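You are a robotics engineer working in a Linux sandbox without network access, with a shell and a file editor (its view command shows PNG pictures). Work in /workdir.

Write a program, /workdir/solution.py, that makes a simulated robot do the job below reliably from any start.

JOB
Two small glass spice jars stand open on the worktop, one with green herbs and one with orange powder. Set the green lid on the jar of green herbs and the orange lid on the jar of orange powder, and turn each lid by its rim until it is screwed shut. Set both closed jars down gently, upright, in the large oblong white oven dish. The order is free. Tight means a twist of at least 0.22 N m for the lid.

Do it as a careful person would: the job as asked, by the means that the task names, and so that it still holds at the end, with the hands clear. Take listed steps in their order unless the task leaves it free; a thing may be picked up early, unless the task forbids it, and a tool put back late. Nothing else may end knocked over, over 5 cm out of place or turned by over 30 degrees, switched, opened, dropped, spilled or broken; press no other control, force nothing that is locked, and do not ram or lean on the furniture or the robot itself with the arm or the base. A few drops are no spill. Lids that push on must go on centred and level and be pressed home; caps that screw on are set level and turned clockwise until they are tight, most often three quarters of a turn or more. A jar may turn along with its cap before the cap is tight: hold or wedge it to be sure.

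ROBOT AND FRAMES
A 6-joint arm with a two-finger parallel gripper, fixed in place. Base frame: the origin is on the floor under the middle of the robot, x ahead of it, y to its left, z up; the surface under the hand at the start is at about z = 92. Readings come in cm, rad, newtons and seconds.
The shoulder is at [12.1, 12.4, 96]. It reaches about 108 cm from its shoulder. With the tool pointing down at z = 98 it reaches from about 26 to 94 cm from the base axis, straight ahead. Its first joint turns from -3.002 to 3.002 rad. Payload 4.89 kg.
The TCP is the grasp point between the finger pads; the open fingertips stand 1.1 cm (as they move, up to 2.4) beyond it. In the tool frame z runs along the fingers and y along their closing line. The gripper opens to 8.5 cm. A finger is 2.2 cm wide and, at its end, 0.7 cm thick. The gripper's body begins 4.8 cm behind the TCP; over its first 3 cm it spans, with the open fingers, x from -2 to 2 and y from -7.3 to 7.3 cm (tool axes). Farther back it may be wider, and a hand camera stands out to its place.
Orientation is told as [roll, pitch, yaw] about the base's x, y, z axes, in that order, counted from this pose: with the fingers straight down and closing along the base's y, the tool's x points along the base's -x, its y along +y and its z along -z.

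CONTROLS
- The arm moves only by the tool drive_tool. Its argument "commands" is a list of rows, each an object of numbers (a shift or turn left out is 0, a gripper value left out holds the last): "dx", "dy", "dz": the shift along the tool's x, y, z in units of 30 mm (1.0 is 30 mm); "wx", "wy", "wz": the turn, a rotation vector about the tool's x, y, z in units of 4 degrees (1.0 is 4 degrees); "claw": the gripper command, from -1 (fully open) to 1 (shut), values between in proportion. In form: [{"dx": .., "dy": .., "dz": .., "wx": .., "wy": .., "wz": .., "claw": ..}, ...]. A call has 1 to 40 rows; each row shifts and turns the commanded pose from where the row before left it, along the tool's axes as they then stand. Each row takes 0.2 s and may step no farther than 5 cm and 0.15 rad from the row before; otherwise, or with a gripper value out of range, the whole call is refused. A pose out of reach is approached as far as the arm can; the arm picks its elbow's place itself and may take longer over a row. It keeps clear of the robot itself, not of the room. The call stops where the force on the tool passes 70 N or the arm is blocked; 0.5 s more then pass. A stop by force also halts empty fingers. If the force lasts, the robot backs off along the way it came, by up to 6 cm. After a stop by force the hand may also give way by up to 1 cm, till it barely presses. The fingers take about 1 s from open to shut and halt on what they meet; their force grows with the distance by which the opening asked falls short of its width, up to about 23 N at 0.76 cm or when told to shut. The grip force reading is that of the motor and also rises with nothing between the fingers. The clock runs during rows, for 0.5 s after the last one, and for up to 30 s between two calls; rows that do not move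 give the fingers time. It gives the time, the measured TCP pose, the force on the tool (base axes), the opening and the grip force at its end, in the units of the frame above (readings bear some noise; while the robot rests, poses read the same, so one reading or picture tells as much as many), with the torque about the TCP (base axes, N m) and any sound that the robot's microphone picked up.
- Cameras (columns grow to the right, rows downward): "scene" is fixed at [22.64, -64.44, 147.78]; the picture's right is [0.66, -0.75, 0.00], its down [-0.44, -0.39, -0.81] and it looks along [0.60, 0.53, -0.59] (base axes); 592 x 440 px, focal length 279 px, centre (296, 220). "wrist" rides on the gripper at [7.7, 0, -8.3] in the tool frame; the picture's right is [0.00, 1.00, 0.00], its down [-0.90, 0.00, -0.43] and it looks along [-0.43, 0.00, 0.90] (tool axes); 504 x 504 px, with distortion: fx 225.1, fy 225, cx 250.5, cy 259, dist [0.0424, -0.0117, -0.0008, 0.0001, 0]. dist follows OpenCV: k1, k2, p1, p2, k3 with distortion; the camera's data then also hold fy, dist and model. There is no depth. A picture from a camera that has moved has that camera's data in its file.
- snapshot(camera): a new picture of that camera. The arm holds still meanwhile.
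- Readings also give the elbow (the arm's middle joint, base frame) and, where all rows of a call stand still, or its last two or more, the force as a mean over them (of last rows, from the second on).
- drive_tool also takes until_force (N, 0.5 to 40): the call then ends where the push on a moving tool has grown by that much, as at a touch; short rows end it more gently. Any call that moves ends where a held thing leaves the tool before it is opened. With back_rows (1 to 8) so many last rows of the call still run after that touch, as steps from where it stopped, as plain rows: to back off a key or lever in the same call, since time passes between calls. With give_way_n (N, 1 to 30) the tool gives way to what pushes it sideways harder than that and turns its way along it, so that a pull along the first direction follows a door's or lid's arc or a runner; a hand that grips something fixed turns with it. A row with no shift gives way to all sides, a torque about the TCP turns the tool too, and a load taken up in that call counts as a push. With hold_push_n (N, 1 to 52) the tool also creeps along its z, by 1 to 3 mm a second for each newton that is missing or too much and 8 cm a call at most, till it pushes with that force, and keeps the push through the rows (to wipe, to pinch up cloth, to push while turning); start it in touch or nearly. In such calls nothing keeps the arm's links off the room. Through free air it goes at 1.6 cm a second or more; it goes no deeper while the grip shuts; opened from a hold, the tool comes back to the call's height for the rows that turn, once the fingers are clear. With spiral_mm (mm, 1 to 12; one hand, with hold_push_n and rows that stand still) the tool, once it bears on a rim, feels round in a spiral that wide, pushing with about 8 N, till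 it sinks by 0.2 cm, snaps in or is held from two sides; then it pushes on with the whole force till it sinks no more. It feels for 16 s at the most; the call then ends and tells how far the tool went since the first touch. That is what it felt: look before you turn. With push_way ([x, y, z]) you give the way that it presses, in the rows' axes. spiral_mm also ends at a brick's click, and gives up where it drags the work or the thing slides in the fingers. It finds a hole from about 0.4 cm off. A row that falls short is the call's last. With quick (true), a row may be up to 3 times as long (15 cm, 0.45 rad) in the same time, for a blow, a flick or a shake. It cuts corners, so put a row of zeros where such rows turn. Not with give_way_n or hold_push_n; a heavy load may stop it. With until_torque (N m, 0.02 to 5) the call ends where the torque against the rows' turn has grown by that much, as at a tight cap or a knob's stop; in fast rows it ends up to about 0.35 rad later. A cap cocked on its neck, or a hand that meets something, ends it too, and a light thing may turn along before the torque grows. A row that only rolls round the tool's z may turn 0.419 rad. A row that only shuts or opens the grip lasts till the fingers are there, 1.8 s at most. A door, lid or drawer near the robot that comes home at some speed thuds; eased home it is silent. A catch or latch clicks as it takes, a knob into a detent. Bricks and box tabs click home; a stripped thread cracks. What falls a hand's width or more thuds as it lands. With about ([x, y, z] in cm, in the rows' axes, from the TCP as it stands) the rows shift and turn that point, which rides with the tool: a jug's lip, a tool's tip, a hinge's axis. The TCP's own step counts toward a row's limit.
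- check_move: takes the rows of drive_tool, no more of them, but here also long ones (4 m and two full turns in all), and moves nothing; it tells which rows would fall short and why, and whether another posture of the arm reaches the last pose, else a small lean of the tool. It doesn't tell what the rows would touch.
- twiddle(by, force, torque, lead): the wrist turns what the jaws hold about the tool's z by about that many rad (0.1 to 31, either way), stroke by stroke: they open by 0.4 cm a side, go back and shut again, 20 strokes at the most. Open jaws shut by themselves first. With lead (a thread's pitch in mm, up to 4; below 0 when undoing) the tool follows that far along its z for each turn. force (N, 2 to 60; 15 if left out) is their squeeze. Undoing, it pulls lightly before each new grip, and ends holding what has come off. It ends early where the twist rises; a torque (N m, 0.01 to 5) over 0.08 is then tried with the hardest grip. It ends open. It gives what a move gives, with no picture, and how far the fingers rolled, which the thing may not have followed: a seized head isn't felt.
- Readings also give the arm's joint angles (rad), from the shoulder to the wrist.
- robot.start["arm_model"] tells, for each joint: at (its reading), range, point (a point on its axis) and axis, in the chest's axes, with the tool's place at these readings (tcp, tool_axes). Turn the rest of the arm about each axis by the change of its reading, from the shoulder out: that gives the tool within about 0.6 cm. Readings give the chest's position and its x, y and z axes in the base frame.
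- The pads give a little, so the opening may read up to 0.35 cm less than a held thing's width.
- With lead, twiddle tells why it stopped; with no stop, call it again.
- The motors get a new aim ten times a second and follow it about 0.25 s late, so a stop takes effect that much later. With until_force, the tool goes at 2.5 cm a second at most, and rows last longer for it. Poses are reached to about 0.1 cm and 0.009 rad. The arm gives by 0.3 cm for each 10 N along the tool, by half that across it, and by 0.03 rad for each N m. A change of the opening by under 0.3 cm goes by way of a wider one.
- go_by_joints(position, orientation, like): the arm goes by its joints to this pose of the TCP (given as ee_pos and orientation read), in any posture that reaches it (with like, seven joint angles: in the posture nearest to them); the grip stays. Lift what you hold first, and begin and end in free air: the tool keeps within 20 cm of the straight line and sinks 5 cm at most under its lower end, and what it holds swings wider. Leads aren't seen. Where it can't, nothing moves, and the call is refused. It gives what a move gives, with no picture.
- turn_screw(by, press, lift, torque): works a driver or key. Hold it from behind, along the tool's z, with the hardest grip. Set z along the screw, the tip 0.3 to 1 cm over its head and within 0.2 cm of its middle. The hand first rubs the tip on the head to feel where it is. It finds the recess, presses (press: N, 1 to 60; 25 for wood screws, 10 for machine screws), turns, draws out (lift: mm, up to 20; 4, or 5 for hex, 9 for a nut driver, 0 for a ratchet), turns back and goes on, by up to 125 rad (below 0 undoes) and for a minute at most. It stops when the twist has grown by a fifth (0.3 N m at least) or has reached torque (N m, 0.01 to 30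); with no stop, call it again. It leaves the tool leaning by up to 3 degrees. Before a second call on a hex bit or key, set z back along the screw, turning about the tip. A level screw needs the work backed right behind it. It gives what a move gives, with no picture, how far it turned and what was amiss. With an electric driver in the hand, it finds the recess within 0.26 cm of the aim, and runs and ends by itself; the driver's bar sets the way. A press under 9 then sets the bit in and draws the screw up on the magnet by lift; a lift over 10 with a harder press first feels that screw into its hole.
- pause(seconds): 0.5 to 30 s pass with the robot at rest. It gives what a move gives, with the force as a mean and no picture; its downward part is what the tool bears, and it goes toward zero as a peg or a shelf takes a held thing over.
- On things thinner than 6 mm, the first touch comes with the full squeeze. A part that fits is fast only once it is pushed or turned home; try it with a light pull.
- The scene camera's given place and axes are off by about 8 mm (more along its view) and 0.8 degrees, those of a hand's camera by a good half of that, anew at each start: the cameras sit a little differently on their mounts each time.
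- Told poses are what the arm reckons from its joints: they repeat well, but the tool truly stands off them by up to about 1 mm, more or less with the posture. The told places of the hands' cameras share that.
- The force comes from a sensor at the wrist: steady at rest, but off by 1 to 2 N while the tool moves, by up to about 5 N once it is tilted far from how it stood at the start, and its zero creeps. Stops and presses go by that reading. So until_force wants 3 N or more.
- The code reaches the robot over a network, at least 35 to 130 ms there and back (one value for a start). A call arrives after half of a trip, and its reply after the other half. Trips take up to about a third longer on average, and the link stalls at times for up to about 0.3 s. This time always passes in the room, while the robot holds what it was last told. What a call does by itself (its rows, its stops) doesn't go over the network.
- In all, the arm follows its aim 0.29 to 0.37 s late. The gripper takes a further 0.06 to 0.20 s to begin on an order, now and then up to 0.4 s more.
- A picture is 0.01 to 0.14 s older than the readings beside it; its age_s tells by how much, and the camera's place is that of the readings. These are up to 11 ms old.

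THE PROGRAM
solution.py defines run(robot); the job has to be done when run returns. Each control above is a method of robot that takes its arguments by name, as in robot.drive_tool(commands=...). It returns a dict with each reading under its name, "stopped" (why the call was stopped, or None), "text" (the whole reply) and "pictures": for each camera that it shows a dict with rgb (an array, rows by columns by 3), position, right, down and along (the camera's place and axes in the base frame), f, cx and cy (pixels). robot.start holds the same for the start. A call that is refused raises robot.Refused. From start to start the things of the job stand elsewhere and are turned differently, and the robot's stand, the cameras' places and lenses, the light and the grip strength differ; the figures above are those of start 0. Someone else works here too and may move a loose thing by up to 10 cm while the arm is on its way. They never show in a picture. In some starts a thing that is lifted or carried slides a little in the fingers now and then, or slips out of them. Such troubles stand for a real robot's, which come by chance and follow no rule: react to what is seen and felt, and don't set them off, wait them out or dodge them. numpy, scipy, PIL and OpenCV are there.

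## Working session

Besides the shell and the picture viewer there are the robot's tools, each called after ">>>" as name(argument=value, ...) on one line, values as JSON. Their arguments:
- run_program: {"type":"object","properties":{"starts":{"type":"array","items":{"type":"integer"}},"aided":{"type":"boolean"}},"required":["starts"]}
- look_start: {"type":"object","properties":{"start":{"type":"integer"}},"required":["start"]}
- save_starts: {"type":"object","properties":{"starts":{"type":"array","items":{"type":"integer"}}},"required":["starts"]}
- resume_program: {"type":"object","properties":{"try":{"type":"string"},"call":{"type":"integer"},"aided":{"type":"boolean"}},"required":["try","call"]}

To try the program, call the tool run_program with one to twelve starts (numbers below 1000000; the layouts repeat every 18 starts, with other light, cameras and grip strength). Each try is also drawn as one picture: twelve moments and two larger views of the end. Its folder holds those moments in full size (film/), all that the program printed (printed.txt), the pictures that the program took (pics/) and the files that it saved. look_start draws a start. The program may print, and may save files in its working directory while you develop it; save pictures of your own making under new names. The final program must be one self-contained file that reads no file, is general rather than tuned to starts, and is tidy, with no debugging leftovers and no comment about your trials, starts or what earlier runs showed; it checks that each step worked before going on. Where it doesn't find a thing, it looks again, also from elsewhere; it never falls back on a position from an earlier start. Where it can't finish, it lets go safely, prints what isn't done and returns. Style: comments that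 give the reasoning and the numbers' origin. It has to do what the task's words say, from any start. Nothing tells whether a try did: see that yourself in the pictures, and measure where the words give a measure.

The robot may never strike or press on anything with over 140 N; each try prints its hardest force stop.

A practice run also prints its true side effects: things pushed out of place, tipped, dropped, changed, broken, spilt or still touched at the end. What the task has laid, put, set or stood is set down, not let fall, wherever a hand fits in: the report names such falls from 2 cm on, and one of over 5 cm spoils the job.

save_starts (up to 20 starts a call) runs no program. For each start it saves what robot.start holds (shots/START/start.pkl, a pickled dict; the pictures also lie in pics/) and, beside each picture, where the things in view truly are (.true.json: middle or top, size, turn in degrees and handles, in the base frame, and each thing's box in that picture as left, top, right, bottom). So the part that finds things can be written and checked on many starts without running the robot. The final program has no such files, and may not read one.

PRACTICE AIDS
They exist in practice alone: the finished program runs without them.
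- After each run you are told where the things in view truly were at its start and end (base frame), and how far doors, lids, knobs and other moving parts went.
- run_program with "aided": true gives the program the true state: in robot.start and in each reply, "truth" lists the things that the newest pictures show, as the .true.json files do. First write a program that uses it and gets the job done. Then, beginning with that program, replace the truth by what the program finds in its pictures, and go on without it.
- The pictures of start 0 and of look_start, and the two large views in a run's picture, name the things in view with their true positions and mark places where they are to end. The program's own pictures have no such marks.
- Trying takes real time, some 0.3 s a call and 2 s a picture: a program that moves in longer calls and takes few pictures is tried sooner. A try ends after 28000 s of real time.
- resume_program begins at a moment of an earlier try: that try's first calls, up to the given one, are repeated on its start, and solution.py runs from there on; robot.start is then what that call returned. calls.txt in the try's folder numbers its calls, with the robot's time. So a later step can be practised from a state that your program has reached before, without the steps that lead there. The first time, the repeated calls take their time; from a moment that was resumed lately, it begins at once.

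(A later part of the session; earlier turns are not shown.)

```bash
cd /workdir && f=runs/083_start108/log.txt; grep -n "PRINT" $f | cut -c1-120; n=$(grep -n "no place in reach" $f | head -1 | cut -d: -f1); sed -n "$((n-14)),$((n+6))p" $f | sed 's/  */ /g' | cut -c1-200; echo ....; n=$(grep -n "slipped out" $f | head -1 | cut -d: -f1); sed -n "$((n-8)),$((n+75))p" $f | grep -v " rim " | sed 's/  */ /g; s/ M -\?[0-9.]* -\?[0-9.]* -\?[0-9.]* / /' | cut -c1-200
```

```text
129: PRINT [o 258 False G21]
170: PRINT Trying again: there is no place in reach for the jar of orange powder.
272:  PRINT [o 258 True G21]
304:  PRINT [o 260 True G20]
333:  PRINT [o 260 True G21]
394: PRINT Trying again: the jar of orange powder slipped out of the fingers.
428: PRINT Trying again: something was in the way.
462: PRINT Trying again: something was in the way.
496: PRINT Trying again: something was in the way.
531: PRINT Trying again: something was in the way.
565: PRINT Trying again: something was in the way.
599: PRINT Trying again: something was in the way.
633: PRINT Trying again: something was in the way.
667: PRINT Trying again: something was in the way.
786: PRINT [g 258 False G21]
934:  PRINT [g 259 True G20]
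958:  PRINT [g 260 True G20]
983:  PRINT [g 260 True G21]
1079: PRINT The jar of orange powder is NOT DONE: it does not stand in the dish.
1080: PRINT The jar of green herbs is done.
 #112 1 t 198.1 75.34 -2.13 99.75 o -0.005 0.0 0.575 F 0.1 0.8 -0.8 M -0.11 0.02 -0.02 op 6.73 0.2 j6 -0.799 s 75.3 -2.3 97.0 -136.0 0 l 75.3 -2.3 101.5 -13.0 0
 #113 3 t 199.4 75.31 -2.15 99.01 o 0.005 0.005 0.574 F 0.8 0.9 0.1 M -0.13 0.1 0.02 op 6.67 0.2 j6 -0.801 s 75.3 -2.3 97.0 -136.0 0 l 75.3 -2.3 101.5 -13.0 0
 #114 4 t 200.9 75.31 -2.16 99.03 o 0.005 0.005 0.574 F 0.3 0.6 0.1 M -0.09 0.02 0.01 op 6.73 0.1 j6 -0.801 s 75.3 -2.3 97.0 -136.0 0 l 75.3 -2.3 101.5 -13.0 0
 #115 1 t 201.8 75.41 -2.13 99.68 o 0.002 -0.004 0.574 F -0.2 0.7 -1.0 M -0.11 -0.04 -0.01 op 6.73 0.0 j6 -0.801 s 75.3 -2.3 97.0 -136.0 0 l 75.3 -2.3 101.5 -13.0 0
 #116 2 t 202.9 75.29 -2.25 99.1 o 0.002 -0.004 0.574 F 0.0 1.2 0.7 M -0.17 0.01 0.01 op 6.67 0.1 j6 -0.803 s 75.3 -2.3 97.0 -136.0 0 l 75.3 -2.3 101.5 -13.0 0
 #117 4 t 204.4 75.29 -2.25 99.11 o 0.002 -0.004 0.574 F 0.1 1.0 0.2 M -0.14 0.02 0.0 op 6.73 0.0 j6 -0.803 s 75.3 -2.3 97.0 -136.0 0 l 75.3 -2.3 101.5 -13.0 0
 = weigh -> 0.05
 #118 1 t 206.6 75.29 -2.25 99.12 o -0.002 -0.002 0.579 F 0.0 0.5 0.0 M -0.08 -0.01 0.0 op 4.25 20.5 j6 -0.806 s 75.3 -2.3 97.0 -136.0 0 l 75.3 -2.3 101.5 -13.0 0
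 #119 3 t 207.9 75.35 -2.13 101.69 o -0.004 -0.002 0.579 F 0.3 0.2 -2.1 M -0.02 0.04 -0.01 op 4.25 20.9 j6 -0.805 s 75.3 -2.2 99.6 -136.0 0 l 75.3 -2.2 104.0 -13.0 0
 #120 2 t 209.0 75.36 -2.14 101.12 o 0.0 0.007 0.572 F 0.0 0.1 -1.3 M -0.01 -0.01 0.01 op 4.25 20.6 j6 -0.796 s 75.3 -2.2 99.0 -137.0 0 l 75.4 -2.2 103.5 -14.0 0
 #121 4 t 210.5 75.36 -2.14 101.13 o 0.0 0.007 0.571 F -0.1 0.0 -1.3 M 0.0 -0.03 0.01 op 4.25 21.3 j6 -0.796 s 75.3 -2.2 99.0 -137.0 0 l 75.4 -2.2 103.5 -14.0 0
 = weigh 1 -> 1.27
 = bears_jar 0.05 True -> True
 < pick True
 PRINT Trying again: there is no place in reach for the jar of orange powder.
 STATE 121
 #122 1 t 211.5 75.34 -2.15 103.08 o 0.0 0.007 0.571 F 0.6 1.0 -2.3 M -0.15 0.08 0.0 op 4.25 20.9 j6 -0.796 s 75.3 -2.2 101.0 -137.0 1 l 75.3 -2.2 105.4 -14.0 1
 > put a16
 = plan_put a16 -> P([76.2 -2.24 99.12] y0.56 l0.00)
 #123 1 t 212.8 76.24 -2.25 103.1 o 0.005 -0.005 0.562 F -0.3 0.8 -1.3 M -0.13 -0.05 0.0 op 4.25 20.7 j6 -0.789 s 76.2 -2.3 101.0 -137.0 0 l 76.2 -2.3 105.4 -14.0 0
 #124 3 until_f=6.00 t 214.1 76.18 -2.26 101.63 o -0.003 -0.001 0.562 F 0.1 -0.1 -1.8 M 0.01 0.0 0.03 op 4.25 20.3 j6 -0.787 s 76.1 -2.3 99.5 -137.0 0 l 76.1 -2.3 104.0 -14.0 0
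....
 #270 3 t 465.6 72.09 -32.98 101.75 o 0.0 -0.004 -2.044 F 0.5 0.7 -2.3 op 4.19 20.8 j6 1.4 s 72.0 -33.1 99.6 -69.0 0 l 72.0 -33.1 104.1 53.0 0
 #271 3 t 466.9 72.12 -32.88 101.08 o 0.005 0.002 -2.044 F 0.3 0.3 -1.5 op 4.19 21.1 j6 1.398 s 72.0 -33.0 99.0 -69.0 0 l 72.0 -33.0 103.4 53.0 0
 #272 4 t 468.4 72.11 -32.88 101.08 o 0.005 0.002 -2.044 F -0.1 0.1 -1.1 op 4.19 20.7 j6 1.398 s 72.0 -33.0 99.0 -69.0 0 l 72.0 -33.0 103.4 53.0 0
 = weigh 1 -> 1.17
 = bears_jar -0.01 True -> True
 < pick True
 = plan_put a15 -> P([ 67.85 -46.76 99.73] y-2.02 l0.00)
 #273 3 t 470.8 72.07 -32.88 107.63 o -0.007 0.009 -2.044 F -0.2 1.5 0.1 op 0.0 15.5 j6 1.396 STOP3: held thing left
 PRINT Trying again: the jar of orange powder slipped out of the fingers.
 STATE 273
 #274 1 t 472.5 72.07 -32.88 107.63 o -0.007 0.009 -2.044 F 0.2 1.4 0.0 op 6.73 0.1 j6 1.396 
 > take_stock <jar of orange powder [ 72.05 -32.93 105.7 ] ax[-0. -0.01 1. ]>
 > search <jar of orange powder [ 72.05 -32.93 105.7 ] ax[-0. -0.01 1. ]>
 #275 3 t 473.9 72.05 -32.83 118.02 o 0.0 0.007 -2.042 F -0.5 0.5 0.4 op 6.73 0.0 j6 1.396 
 #276 6 t 475.8 72.05 -32.93 118.0 o -0.004 0.005 -2.745 F 0.4 1.2 -1.0 op 6.73 0.1 j6 2.098 
 #277 snap 28
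 #278 18 t 480.2 72.05 -32.97 118.01 o -0.005 -0.004 -0.646 F 0.2 0.9 0.2 op 6.73 0.0 j6 0.002 
 #279 snap 29
 #280 18 t 484.6 72.03 -32.95 118.01 o 0.002 0.002 1.457 F 0.1 0.7 -0.4 op 6.73 0.0 j6 -2.103 
 #281 snap 30
 > locate [V28,V29,V30] <jar of orange powder [ 72.05 -32.93 105.7 ] ax[-0. -0.01 1. ]>
 = fit_lid [V28,V29,V30] orange lid [ 62.26 -25.83 94.6 ] [0. 0. 1.] a3 0.50 -> [[ 62.58 -26.04 93.91],[ 0.26 -0.01 0.97],1.15]
 = fit_lid [V28,V29,V30] orange lid [ 62.58 -26.04 93.91] [-0.9 0.44 0. ] a3 -> [[ 62.38 -25.97 93.95],[-0.9 0.44 0. ],0.61]
 < locate True
 > set_upright <jar of orange powder [ 66.24 -27.87 94.15] ax[-0.9 0.44 0. ]>
 > fetch <jar of orange powder [ 66.24 -27.87 94.15] ax[-0.9 0.44 0. ]>
 > pick <jar of orange powder [ 66.24 -27.87 94.15] ax[-0.9 0.44 0. ]>
 = plan_grasp <jar of orange powder [ 66.24 -27.87 94.15] ax[-0.9 0.44 0. ]> -> P([ 64.88 -27.2 95.07] y-0.46 l-0.79)
 > find <jar of orange powder [ 66.24 -27.87 94.15] ax[-0.9 0.44 0. ]> -0.46
 #282 16 t 489.3 69.7 -29.09 117.99 o 0.0 0.0 -0.455 F -0.4 1.2 0.0 op 6.73 0.0 j6 -0.166 
 #283 3 t 490.6 69.72 -29.0 107.26 o 0.0 0.002 -0.455 F -0.1 1.0 0.3 op 6.73 0.0 j6 -0.164 
 #284 snap 31
 = fit_lid [V31] orange lid [ 62.62 -26.02 94.15] [-0.9 0.44 0. ] a2 -> [[ 62.42 -25.96 94.15],[-0.9 0.44 0. ],0.51]
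 = pinpoint V31 <jar of orange powder [ 66.24 -27.87 94.15] ax[-0.9 0.44 0. ]> -> [[ 62.42 -25.96 94.15],True]
 = plan_grasp <jar of orange powder [ 66.28 -27.85 94.15] ax[-0.9 0.44 0. ]> -> P([ 64.91 -27.18 95.07] y-0.46 l-0.79)
 #285 7 t 493.0 64.89 -27.22 107.24 o 0.009 -0.785 -0.459 F 1.3 -0.6 -0.4 op 6.73 0.0 j6 -0.182 s 66.3 -28.4 94.2 -121.0 90 l 62.4 -26.1 94.2 59.0 90
 #286 15 until_f=6.00 t 496.7 64.85 -27.23 99.74 o -0.009 -0.784 -0.456 F 0.3 -0.4 0.3 op 6.73 0.1 j6 -0.178 s 66.3 -28.4 94.2 -121.0 90 l 62.4 -26.1 94.2 59.0 90
 #287 10 until_f=6.00 t 498.1 64.86 -27.23 99.32 o 0.005 -0.787 -0.457 F 0.3 0.0 1.2 op 6.73 0.1 j6 -0.182 STOP4: force on tool c s 66.3 -28.4 94.2 -121.0 90 l 62.4 -26.1 94.2 59.0 90
 #288 1 t 498.9 64.85 -27.2 99.72 o 0.009 -0.786 -0.459 F 0.8 -0.6 -0.2 op 6.73 0.1 j6 -0.182 s 66.3 -28.4 94.2 -121.0 90 l 62.4 -26.1 94.2 59.0 90
 PRINT Trying again: something was in the way.
 STATE 288
 #289 2 t 500.1 64.87 -27.16 107.19 o -0.007 -0.782 -0.456 F -0.2 -0.5 -0.5 op 6.73 0.0 j6 -0.178 s 66.3 -28.4 94.2 -121.0 90 l 62.4 -26.1 94.2 59.0 90
 > take_stock <jar of orange powder [ 66.28 -27.85 94.15] ax[-0.9 0.44 0. ]>
 > search <jar of orange powder [ 66.28 -27.85 94.15] ax[-0.9 0.44 0. ]>
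 #290 3 t 501.4 64.91 -27.11 118.03 o -0.009 -0.782 -0.456 F 0.3 -0.8 -0.8 op 6.73 0.0 j6 -0.176 s 66.3 -28.4 94.2 -121.0 90 l 62.4 -26.1 94.2 59.0 90
 #291 18 t 505.7 66.22 -27.88 118.03 o 0.0 -0.007 1.473 F 0.5 0.2 0.1 op 6.73 0.2 j6 -2.112 s 66.3 -28.4 94.2 -121.0 90
 #292 snap 32
 #293 18 t 510.1 66.21 -27.9 118.06 o -0.005 -0.002 -0.637 F 0.1 0.0 0.6 op 6.73 0.0 j6 0.002 s 66.3 -28.4 94.2 -121.0 90
 #294 snap 33
 #295 18 t 514.6 66.21 -27.91 118.04 o 0.002 0.003 -2.738 F 0.2 0.5 0.4 op 6.73 0.1 j6 2.1 s 66.3 -28.4 94.2 -121.0 90
 #296 snap 34
 > locate [V32,V33,V34] <jar of orange powder [ 66.28 -27.85 94.15] ax[-0.9 0.44 0. ]>
 = fit_lid [V32,V33,V34] orange lid [ 62.42 -25.94 94.55] [0. 0. 1.] a3 0.50 -> [[ 62.62 -26.11 93.95],[ 0.2 -0.07 0.98],1.21]
 = fit_lid [V32,V33,V34] orange lid [ 62.62 -26.11 93.95] [-0.89 0.46 0. ] a3 -> [[ 62.43 -26.04 94.06],[-0.89 0.46 0. ],0.41]
 < locate True
 > set_upright <jar of orange powder [ 66.25 -28.02 94.15] ax[-0.89 0.46 0. ]>
 > fetch <jar of orange powder [ 66.25 -28.02 94.15] ax[-0.89 0.46 0. ]>
 > pick <jar of orange powder [ 66.25 -28.02 94.15] ax[-0.89 0.46 0. ]>
 = plan_grasp <jar of orange powder [ 66.25 -28.02 94.15] ax[-0.89 0.46 0. ]> -> P([ 64.9 -27.32 95.07] y-0.48 l-0.79)
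 > find <jar of orange powder [ 66.25 -28.02 94.15] ax[-0.89 0.46 0. ]> -0.48
 #297 19 t 519.9 69.88 -29.36 118.06 o 0.002 0.001 -0.481 F -0.5 1.1 0.7 op 6.73 0.1 j6 -0.141 
 #298 3 t 521.2 69.83 -29.3 107.15 o 0.002 0.0 -0.478 F 0.8 0.5 0.2 op 6.73 0.2 j6 -0.145 
 #299 snap 35
 = fit_lid [V35] orange lid [ 62.43 -26.04 94.15] [-0.89 0.46 0. ] a2 -> [[ 62.44 -25.98 94.15],[-0.89 0.46 0. ],0.52]
 = pinpoint V35 <jar of orange powder [ 66.25 -28.02 94.15] ax[-0.89 0.46 0. ]> -> [[ 62.44 -25.98 94.15],True]
 = plan_grasp <jar of orange powder [ 66.26 -27.96 94.15] ax[-0.89 0.46 0. ]> -> P([ 64.91 -27.26 95.07] y-0.48 l-0.79)
 #300 7 t 523.5 64.93 -27.35 107.13 o 0.0 -0.789 -0.477 F 0.4 -0.2 0.0 op 6.73 0.1 j6 -0.161 s 66.3 -28.4 94.2 -121.0 90 l 62.4 -26.1 94.2 59.0 90
 #301 15 until_f=6.00 t 527.2 64.87 -27.27 99.84 o 0.0 -0.787 -0.487 F -0.5 0.1 0.6 op 6.73 0.1 j6 -0.152 s 66.3 -28.4 94.2 -121.0 90 l 62.4 -26.1 94.2 59.0 90
 #302 10 until_f=6.00 t 528.6 64.88 -27.27 99.33 o -0.007 -0.789 -0.48 F 0.3 0.7 0.8 op 6.73 0.2 j6 -0.155 STOP4: force on tool c s 66.3 -28.4 94.2 -121.0 90 l 62.4 -26.1 94.2 59.0 90
 #303 1 t 529.5 64.9 -27.27 99.8 o 0.005 -0.782 -0.488 F -0.1 -0.2 -0.5 op 6.73 0.2 j6 -0.152 s 66.3 -28.4 94.2 -121.0 90 l 62.4 -26.1 94.2 59.0 90
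 PRINT Trying again: something was in the way.
 STATE 303
 #304 2 t 530.8 64.83 -27.3 107.25 o 0.005 -0.78 -0.488 F 0.3 -0.3 -0.4 op 6.73 0.2 j6 -0.154 s 66.3 -28.4 94.2 -121.0 90 l 62.4 -26.1 94.2 59.0 90
 > take_stock <jar of orange powder [ 66.26 -27.96 94.15] ax[-0.89 0.46 0. ]>
 > search <jar of orange powder [ 66.26 -27.96 94.15] ax[-0.89 0.46 0. ]>
 #305 3 t 532.1 64.87 -27.23 117.95 o -0.005 -0.784 -0.491 F 0.0 -0.6 -0.5 op 6.73 0.1 j6 -0.145 s 66.3 -28.4 94.2 -121.0 90 l 62.4 -26.1 94.2 59.0 90
 #306 18 t 536.4 66.24 -28.01 118.07 o 0.005 -0.002 1.473 F -0.6 1.0 0.0 op 6.73 0.0 j6 -2.11 s 66.3 -28.4 94.2 -121.0 90
 #307 snap 36
```

View /workdir/runs/083_start108/film.png

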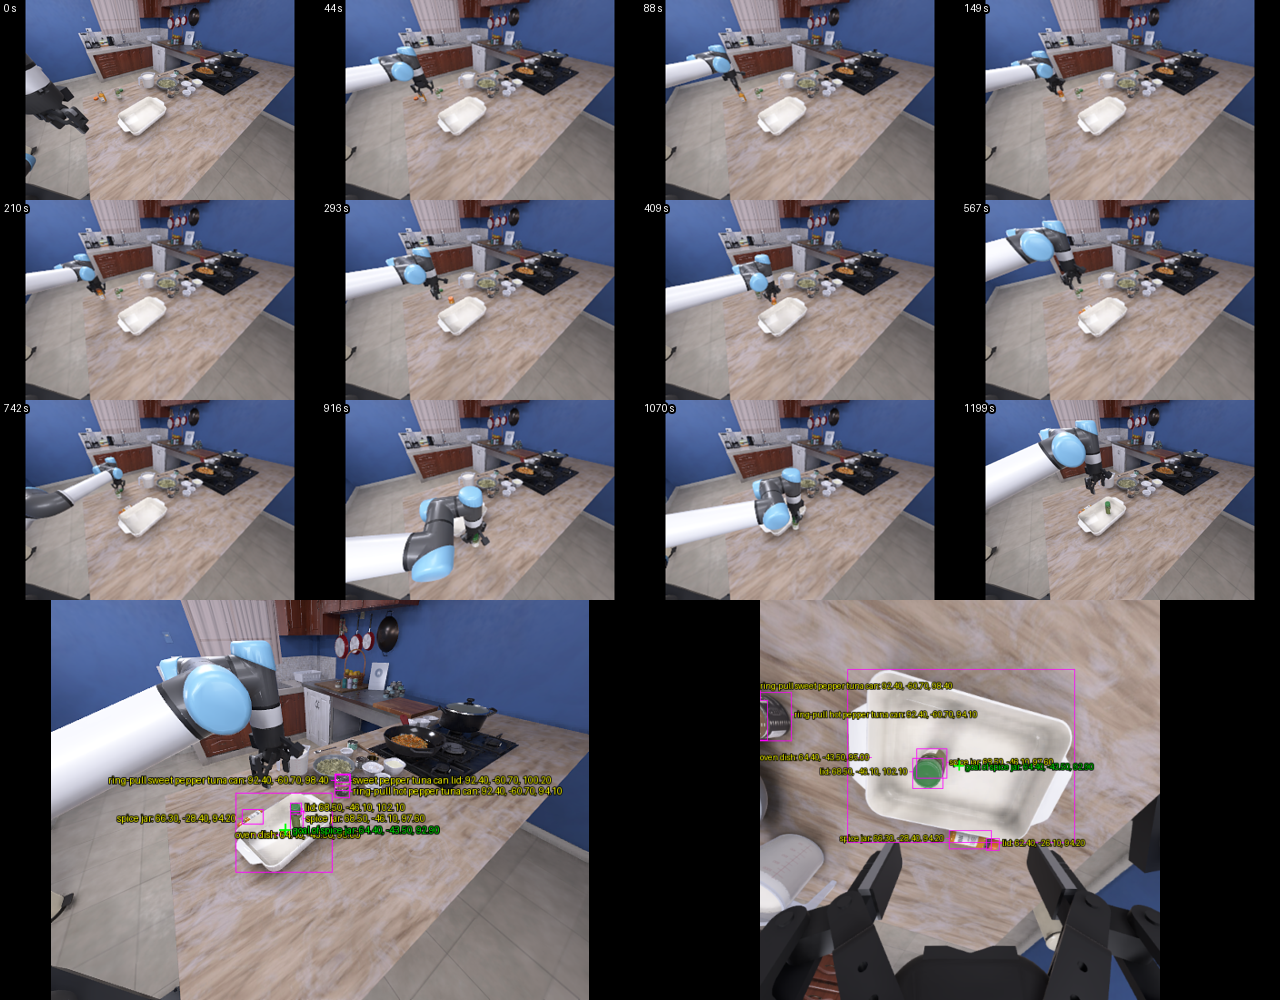

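```bash
cd /workdir && f=runs/083_start57/log.txt; grep -n "PRINT\|STATE" $f | cut -c1-100 | tail -32; n=$(grep -n "green herbs has slid" $f | head -1 | cut -d: -f1); sed -n "$((n-4)),$((n+260))p" $f | grep -v " rim \|snap\|fit_lid\|weigh\|pinpoint\| 4 t " | sed 's/  */ /g; s/ M -\?[0-9.]* -\?[0-9.]* -\?[0-9.]* / /; s/ j6 [-0-9.]*//; s/ t [0-9.]* / /; s/jar of green herbs/G/' | cut -c1-165 | head -150
```

```text
222: STATE 148
323:  PRINT [o 261 True G27]
348:  PRINT [o 261 True G26]
359: STATE 242
424: STATE 280
562: PRINT [g 258 True G27]
563: STATE 376
651:  PRINT [g 262 True G27]
662: STATE 445
721: PRINT Trying again: the jar of green herbs has slid in the fingers.
722: STATE 479
724: PRINT Trying again: the jar of green herbs slipped out of the fingers.
725: STATE 480
727: PRINT Trying again: the arm was stopped: stopped in row 1: the held thing left the tool; the co
728: STATE 481
774: PRINT Trying again: the jar of green herbs has slid in the fingers.
775: STATE 507
777: PRINT Trying again: the jar of green herbs slipped out of the fingers.
778: STATE 508
813: PRINT Trying again: something was in the way.
814: STATE 524
848: PRINT Trying again: something was in the way.
849: STATE 539
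883: PRINT Trying again: something was in the way.
884: STATE 554
918: PRINT Trying again: something was in the way.
919: STATE 569
953: PRINT Trying again: something was in the way.
954: STATE 584
972: STATE 593
974: PRINT The jar of orange powder is done.
975: PRINT The jar of green herbs is NOT DONE: it does not stand in the dish.
 > put a15
 = plan_put a15 -> P([ 56.66 -53.08 99.75] y-0.99 l0.00)
 #479 10 56.87 -53.69 104.9 o 0.019 -0.038 -1.002 F 8.0 -14.5 48.2 op 2.31 26.1 s 56.1 -51.4 97.5 -131.0 39 l 57.1 -53.9 101.0 18.0 38
 PRINT Trying again: the G has slid in the fingers.
 STATE 479
 #480 1 56.69 -53.43 105.24 o -0.021 -0.014 -0.99 F 1.4 -5.9 17.2 op 0.0 17.0 s 55.9 -51.4 97.5 -132.0 39 l 56.8 -54.1 101.0 17.0 39
 PRINT Trying again: the G slipped out of the fingers.
 STATE 480
 #481 1 56.71 -53.18 106.07 o -0.003 -0.005 -0.99 F -0.2 -0.4 -0.1 op 0.0 16.7 STOP1: held thing left s 57.0 -54.6 94.8 -161.0 90
 PRINT Trying again: the arm was stopped: stopped in row 1: the held thing left the tool; the commanded pose is now the measured one.
 STATE 481
 #482 1 56.73 -53.16 107.21 o -0.005 -0.005 -0.99 F -0.1 -0.1 -0.2 op 0.0 16.6 s 57.0 -54.6 94.8 -161.0 90
 #483 1 56.73 -53.16 107.21 o -0.005 -0.005 -0.99 F 0.0 0.2 -0.1 op 6.73 0.0 s 57.0 -54.6 94.8 -161.0 90
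 > take_stock <G [ 56.52 -53.31 99.29] ax[-0.01 0.01 1. ]>
 > search <G [ 56.52 -53.31 99.29] ax[-0.01 0.01 1. ]>
 #484 3 56.74 -53.13 118.0 o 0.004 -0.009 -0.99 F 0.1 -0.1 -0.5 op 6.73 0.1 s 57.0 -54.6 94.8 -161.0 90
 #485 18 56.55 -53.44 117.99 o -0.005 -0.005 -3.096 F 0.1 -0.3 0.1 op 6.73 0.1 s 57.0 -54.6 94.8 -161.0 90
 #487 18 56.47 -53.22 118.0 o 0.003 -0.007 -0.995 F -0.1 -0.4 0.2 op 6.73 0.1 s 57.0 -54.6 94.8 -161.0 90
 #489 18 56.56 -53.34 117.95 o 0.004 0.002 1.109 F 0.1 0.5 -0.4 op 6.73 0.0 s 57.0 -54.6 94.8 -161.0 90
 > locate [V49,V50,V51] <G [ 56.52 -53.31 99.29] ax[-0.01 0.01 1. ]>
 < locate True
 > set_upright <G [ 57.04 -54.68 94.75] ax[ 0.32 -0.95 0. ]>
 > fetch <G [ 57.04 -54.68 94.75] ax[ 0.32 -0.95 0. ]>
 > pick <G [ 57.04 -54.68 94.75] ax[ 0.32 -0.95 0. ]>
 = plan_grasp <G [ 57.04 -54.68 94.75] ax[ 0.32 -0.95 0. ]> -> P([ 57.23 -55.25 96.05] y1.89 l0.00)
 > find <G [ 57.04 -54.68 94.75] ax[ 0.32 -0.95 0. ]> 1.89
 #491 7 55.98 -51.82 118.0 o -0.002 0.0 1.896 F 0.0 -0.6 -0.1 op 6.73 0.1 s 57.0 -54.6 94.8 -161.0 90
 #492 3 55.98 -51.8 107.28 o -0.002 0.0 1.896 F 0.2 -0.6 -0.2 op 6.73 0.1 s 57.0 -54.6 94.8 -161.0 90
 = plan_grasp <G [ 57.04 -54.63 94.75] ax[ 0.32 -0.95 0. ]> -> P([ 57.23 -55.2 96.05] y1.89 l0.00)
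 #494 1 57.2 -55.14 107.17 o 0.0 -0.002 1.887 F 0.5 -0.4 0.3 op 6.73 0.0 s 57.0 -54.6 94.8 -161.0 90
 #495 14 until_f=6.00 57.25 -55.25 100.32 o -0.002 0.0 1.895 F 0.1 -0.3 0.1 op 6.73 0.0 s 57.0 -54.6 94.8 -161.0 90
 #496 9 until_f=6.00 57.23 -55.23 96.08 o -0.002 0.0 1.895 F -0.3 -0.3 0.3 op 6.73 0.1 s 57.0 -54.6 94.8 -161.0 90
 #497 1 57.25 -55.17 96.65 o 0.007 -0.003 1.895 F 0.1 -0.9 -0.3 op 6.73 0.0 s 57.0 -54.6 94.8 -161.0 90
 #498 3 57.19 -55.17 96.03 o -0.002 0.0 1.895 F -0.2 -0.2 0.3 op 6.73 0.0 s 57.0 -54.6 94.8 -161.0 90
 #500 1 57.18 -55.24 96.67 o -0.002 0.0 1.895 F 0.3 -0.2 -0.4 op 6.73 0.2 s 57.0 -54.6 94.8 -161.0 90
 #501 3 57.31 -55.2 96.07 o 0.002 0.005 1.889 F 0.0 -0.3 0.1 op 6.73 0.0 s 57.0 -54.6 94.8 -161.0 90
 #503 1 57.2 -55.14 96.63 o 0.005 -0.003 1.889 F 0.3 -0.3 -0.4 op 6.73 0.0 s 57.0 -54.6 94.8 -161.0 90
 #504 2 57.22 -55.22 96.03 o -0.002 -0.002 1.897 F -0.3 -0.1 -0.4 op 6.73 0.1 s 57.0 -54.6 94.8 -161.0 90
 #506 1 57.22 -55.23 96.04 o -0.002 -0.002 1.897 F 0.0 -0.4 -0.1 op 4.22 26.5 s 57.0 -54.6 94.7 -161.0 90
 #507 3 57.23 -55.15 98.68 o -0.002 0.005 1.897 F 1.2 0.5 1.4 op 2.57 1.6 s 57.1 -54.8 94.7 -161.0 90
 PRINT Trying again: the G has slid in the fingers.
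 STATE 507
 #508 1 57.24 -55.11 99.96 o 0.002 0.005 1.897 F 0.1 -0.4 -0.2 op 0.0 22.0 STOP1: held thing left
 PRINT Trying again: the G slipped out of the fingers.
 STATE 508
 #509 2 57.24 -55.19 107.27 o 0.0 0.007 1.897 F 0.0 0.0 -0.2 op 0.0 21.4 
 #510 1 57.24 -55.19 107.29 o 0.0 0.007 1.897 F 0.2 -0.2 -0.3 op 6.73 0.1 
 > take_stock <G [ 57.04 -54.53 94.67] ax[ 0.32 -0.95 0. ]>
 > search <G [ 57.04 -54.53 94.67] ax[ 0.32 -0.95 0. ]>
 #511 3 57.27 -55.1 117.99 o 0.0 0.009 1.897 F -0.5 -0.4 -0.4 op 6.73 0.1 
 #512 7 57.08 -54.56 117.99 o 0.0 -0.002 1.103 F 0.1 -0.4 -0.2 op 6.73 0.0 
 #514 18 57.05 -54.57 118.04 o -0.003 -0.002 -0.998 F -0.1 -0.2 0.0 op 6.73 0.0 
 #516 18 57.06 -54.54 117.99 o -0.007 0.003 -3.096 F -0.3 -0.6 0.0 op 6.73 0.0 
 > locate [V53,V54,V55] <G [ 57.04 -54.53 94.67] ax[ 0.32 -0.95 0. ]>
 < locate True
 > set_upright <G [ 61.72 -53.34 94.75] ax[ 0.34 -0.94 0. ]>
 > fetch <G [ 61.72 -53.34 94.75] ax[ 0.34 -0.94 0. ]>
 > pick <G [ 61.72 -53.34 94.75] ax[ 0.34 -0.94 0. ]>
 = plan_grasp <G [ 61.72 -53.34 94.75] ax[ 0.34 -0.94 0. ]> -> P([ 61.81 -53.59 96.01] y-1.23 l-0.26)
 > find <G [ 61.72 -53.34 94.75] ax[ 0.34 -0.94 0. ]> -1.23
 #518 8 55.77 -59.49 118.0 o 0.001 -0.004 -2.154 F -0.2 -0.1 0.3 op 6.73 0.0 
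 = plan_grasp <G [ 61.74 -53.24 94.75] ax[ 0.34 -0.94 0. ]> -> P([ 61.95 -53.81 96.05] y-1.23 l0.00)
 #521 8 61.96 -53.85 107.24 o -0.002 0.0 -1.223 F 0.1 -0.6 0.3 op 6.73 0.0 s 61.9 -53.2 94.8 -162.0 90
 #522 14 until_f=6.00 61.97 -53.79 100.35 o 0.0 0.002 -1.225 F 0.3 -0.2 -0.1 op 6.73 0.1 s 61.9 -53.2 94.8 -162.0 90
 #523 9 until_f=6.00 61.94 -53.84 99.54 o 0.005 -0.002 -1.225 F -0.7 -0.2 1.5 op 6.73 0.0 STOP5: force on tool c s 61.9 -53.2 94.8 -162.0 90
 #524 1 61.97 -53.72 100.31 o 0.0 0.007 -1.232 F 0.4 -0.5 -0.2 op 6.73 0.1 s 61.9 -53.2 94.8 -162.0 90
 PRINT Trying again: something was in the way.
 STATE 524
 #525 2 61.96 -53.71 107.18 o 0.002 0.002 -1.232 F 0.2 -0.4 -0.5 op 6.73 0.1 s 61.9 -53.2 94.8 -162.0 90
 > take_stock <G [ 61.74 -53.24 94.75] ax[ 0.34 -0.94 0. ]>
 > search <G [ 61.74 -53.24 94.75] ax[ 0.34 -0.94 0. ]>
 #526 3 62.08 -53.78 118.05 o -0.004 0.007 -1.232 F 0.2 0.0 -0.3 op 6.73 0.0 s 61.9 -53.2 94.8 -162.0 90
 #527 16 61.71 -53.27 118.06 o 0.004 0.002 -3.035 F 0.2 -0.5 -0.2 op 6.73 0.1 s 61.9 -53.2 94.8 -162.0 90
 #529 18 61.81 -53.2 118.02 o 0.002 -0.002 -0.939 F 0.2 -0.1 -0.2 op 6.73 0.1 s 61.9 -53.2 94.8 -162.0 90
 #531 18 61.75 -53.18 117.99 o 0.005 0.005 1.167 F -0.1 -0.3 0.2 op 6.73 0.1 s 61.9 -53.2 94.8 -162.0 90
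 > locate [V57,V58,V59] <G [ 61.74 -53.24 94.75] ax[ 0.34 -0.94 0. ]>
 < locate True
 > set_upright <G [ 61.75 -53.35 94.75] ax[ 0.32 -0.95 0. ]>
 > fetch <G [ 61.75 -53.35 94.75] ax[ 0.32 -0.95 0. ]>
 > pick <G [ 61.75 -53.35 94.75] ax[ 0.32 -0.95 0. ]>
 = plan_grasp <G [ 61.75 -53.35 94.75] ax[ 0.32 -0.95 0. ]> -> P([ 61.84 -53.6 96.01] y1.90 l0.26)
 > find <G [ 61.75 -53.35 94.75] ax[ 0.32 -0.95 0. ]> 1.90
 #533 7 60.63 -50.47 118.03 o 0.0 0.0 1.902 F -0.1 -0.7 -0.3 op 6.73 0.1 
 #534 3 60.68 -50.53 107.12 o 0.0 -0.002 1.901 F 0.3 -0.3 0.0 op 6.73 0.1 s 61.9 -53.2 94.8 -162.0 90
 = plan_grasp <G [ 61.81 -53.33 94.75] ax[ 0.32 -0.95 0. ]> -> P([ 62.01 -53.89 96.05] y1.90 l0.00)
 #536 1 62.01 -53.85 107.2 o 0.0 -0.002 1.901 F -0.2 0.2 -0.1 op 6.73 0.0 s 61.9 -53.2 94.8 -162.0 90
 #537 14 until_f=6.00 62.04 -53.86 100.34 o 0.0 -0.002 1.901 F 0.1 -0.3 0.0 op 6.73 0.0 s 61.9 -53.2 94.8 -162.0 90
 #538 9 until_f=6.00 62.07 -53.89 99.69 o -0.002 0.0 1.901 F -0.5 -0.4 1.2 op 6.73 0.0 STOP4: force on tool c s 61.9 -53.2 94.8 -162.0 90
 #539 1 61.96 -53.84 100.3 o 0.0 -0.002 1.901 F -0.4 -0.3 -0.1 op 6.73 0.1 s 61.9 -53.2 94.8 -162.0 90
 PRINT Trying again: something was in the way.
 STATE 539
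 #540 2 61.97 -53.82 107.17 o 0.0 0.0 1.901 F -0.1 -0.5 -0.2 op 6.73 0.2 s 61.9 -53.2 94.8 -162.0 90
 > take_stock <G [ 61.81 -53.33 94.75] ax[ 0.32 -0.95 0. ]>
 > search <G [ 61.81 -53.33 94.75] ax[ 0.32 -0.95 0. ]>
 #541 3 62.01 -53.8 118.11 o 0.0 0.002 1.901 F 0.2 0.1 0.0 op 6.73 0.1 s 61.9 -53.2 94.8 -162.0 90
 #542 7 61.78 -53.34 117.92 o 0.0 -0.001 1.166 F 0.0 -0.4 0.3 op 6.73 0.0 s 61.9 -53.2 94.8 -162.0 90
 #544 18 61.8 -53.31 117.91 o 0.002 -0.002 -0.934 F -0.5 -0.1 0.2 op 6.73 0.2 s 61.9 -53.2 94.8 -162.0 90
 #546 18 61.79 -53.29 117.92 o -0.005 0.002 -3.035 F -0.5 0.0 0.1 op 6.73 0.1 s 61.9 -53.2 94.8 -162.0 90
 > locate [V61,V62,V63] <G [ 61.81 -53.33 94.75] ax[ 0.32 -0.95 0. ]>
 < locate True
 > set_upright <G [ 61.73 -53.34 94.75] ax[ 0.33 -0.94 0. ]>
 > fetch <G [ 61.73 -53.34 94.75] ax[ 0.33 -0.94 0. ]>
 > pick <G [ 61.73 -53.34 94.75] ax[ 0.33 -0.94 0. ]>
 = plan_grasp <G [ 61.73 -53.34 94.75] ax[ 0.33 -0.94 0. ]> -> P([ 61.82 -53.59 96.01] y-1.23 l-0.26)
 > find <G [ 61.73 -53.34 94.75] ax[ 0.33 -0.94 0. ]> -1.23
 #548 8 55.68 -59.5 117.95 o 0.002 -0.004 -2.161 F 0.0 -0.1 0.2 op 6.73 0.0 
 = plan_grasp <G [ 61.78 -53.25 94.75] ax[ 0.33 -0.94 0. ]> -> P([ 61.98 -53.81 96.05] y-1.23 l0.00)
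 #551 8 61.89 -53.77 107.14 o -0.004 -0.002 -1.229 F 0.0 0.1 0.0 op 6.73 0.1 s 61.9 -53.2 94.8 -162.0 90
 #552 14 until_f=6.00 61.93 -53.78 100.46 o 0.005 0.002 -1.234 F 0.5 -0.1 0.1 op 6.73 0.0 s 61.9 -53.2 94.8 -162.0 90
 #553 9 until_f=6.00 61.91 -53.8 99.11 o 0.0 0.005 -1.234 F -1.4 -0.6 1.1 op 6.67 0.0 STOP6: force on tool c s 61.9 -53.2 94.8 -162.0 90
 #554 1 61.98 -53.78 100.44 o -0.005 -0.003 -1.234 F -0.1 -0.3 0.1 op 6.73 0.1 s 61.9 -53.2 94.8 -162.0 90
 PRINT Trying again: something was in the way.
 STATE 554
 #555 2 61.96 -53.76 107.16 o 0.002 -0.007 -1.235 F -0.4 0.4 0.4 op 6.73 0.0 s 61.9 -53.2 94.8 -162.0 90
 > take_stock <G [ 61.78 -53.25 94.75] ax[ 0.33 -0.94 0. ]>
 > search <G [ 61.78 -53.25 94.75] ax[ 0.33 -0.94 0. ]>
 #556 3 62.04 -53.86 117.98 o 0.002 -0.007 -1.234 F 0.0 -0.3 -0.3 op 6.73 0.0 s 61.9 -53.2 94.8 -162.0 90
 #557 16 61.77 -53.27 118.08 o -0.005 -0.003 -3.039 F -0.3 0.0 0.1 op 6.73 0.0 s 61.9 -53.2 94.8 -162.0 90
 #559 18 61.78 -53.28 118.05 o 0.002 -0.003 -0.93 F -0.3 -0.1 -0.1 op 6.73 0.0 s 61.9 -53.2 94.8 -162.0 90
 #561 18 61.7 -53.22 117.99 o 0.004 -0.002 1.169 F 0.3 0.3 0.1 op 6.73 0.1 s 61.9 -53.2 94.8 -162.0 90
 > locate [V65,V66,V67] <G [ 61.78 -53.25 94.75] ax[ 0.33 -0.94 0. ]>
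 < locate True
 > set_upright <G [ 61.73 -53.36 94.75] ax[ 0.33 -0.94 0. ]>
 > fetch <G [ 61.73 -53.36 94.75] ax[ 0.33 -0.94 0. ]>
 > pick <G [ 61.73 -53.36 94.75] ax[ 0.33 -0.94 0. ]>
 = plan_grasp <G [ 61.73 -53.36 94.75] ax[ 0.33 -0.94 0. ]> -> P([ 61.81 -53.61 96.01] y1.91 l0.26)
 > find <G [ 61.73 -53.36 94.75] ax[ 0.33 -0.94 0. ]> 1.91
 #563 7 60.7 -50.61 118.02 o 0.0 0.0 1.906 F 0.4 -0.2 -0.1 op 6.73 0.0 s 61.9 -53.2 94.8 -162.0 90
 #564 3 60.57 -50.49 107.17 o 0.0 0.0 1.915 F 0.2 -0.5 0.1 op 6.73 0.1 
 = plan_grasp <G [ 61.74 -53.33 94.75] ax[ 0.33 -0.94 0. ]> -> P([ 61.83 -53.57 96.01] y1.91 l0.26)
 #566 3 61.81 -53.59 107.3 o 0.0 0.265 1.908 F -0.3 -0.1 -0.2 op 6.73 0.1 s 61.9 -53.2 94.8 -162.0 90
 #567 14 until_f=6.00 61.82 -53.5 100.53 o 0.0 0.267 1.907 F -0.6 0.7 -0.1 op 6.73 0.0 s 61.9 -53.2 94.8 -162.0 90
 #568 10 until_f=6.00 61.76 -53.62 99.06 o -0.004 0.26 1.915 F -1.6 -0.2 0.2 op 6.67 0.0 STOP6: force on tool c s 61.9 -53.2 94.8 -162.0 90
 #569 1 61.86 -53.4 100.47 o 0.002 0.269 1.906 F 0.0 0.0 -0.4 op 6.73 0.0 s 61.9 -53.2 94.8 -162.0 90
 PRINT Trying again: something was in the way.
 STATE 569
 #570 2 61.84 -53.41 107.27 o 0.002 0.269 1.906 F 0.4 0.1 -0.3 op 6.73 0.0 s 61.9 -53.2 94.8 -162.0 90
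 > take_stock <G [ 61.74 -53.33 94.75] ax[ 0.33 -0.94 0. ]>
 > search <G [ 61.74 -53.33 94.75] ax[ 0.33 -0.94 0. ]>
 #571 3 61.86 -53.42 117.97 o 0.002 0.269 1.906 F 0.1 0.3 -0.4 op 6.73 0.1 s 61.9 -53.2 94.8 -162.0 90
 #572 7 61.79 -53.4 118.06 o 0.005 -0.003 1.162 F 0.1 0.0 -0.2 op 6.73 0.1 s 61.9 -53.2 94.8 -162.0 90
 #574 18 61.77 -53.38 118.02 o 0.0 -0.003 -0.936 F -0.5 -0.2 -0.1 op 6.73 0.1 s 61.9 -53.2 94.8 -162.0 90
 #576 18 61.78 -53.35 118.06 o 0.002 0.003 -3.037 F 0.0 -0.1 -0.1 op 6.73 0.0 s 61.9 -53.2 94.8 -162.0 90
 > locate [V69,V70,V71] <G [ 61.74 -53.33 94.75] ax[ 0.33 -0.94 0. ]>
 < locate True
 > set_upright <G [ 61.88 -53.3 94.75] ax[ 0.29 -0.96 0. ]>
 > fetch <G [ 61.88 -53.3 94.75] ax[ 0.29 -0.96 0. ]>
 > pick <G [ 61.88 -53.3 94.75] ax[ 0.29 -0.96 0. ]>
 = plan_grasp <G [ 61.88 -53.3 94.75] ax[ 0.29 -0.96 0. ]> -> P([ 62.05 -53.87 96.05] y-1.27 l0.00)
 > find <G [ 61.88 -53.3 94.75] ax[ 0.29 -0.96 0. ]> -1.27
```

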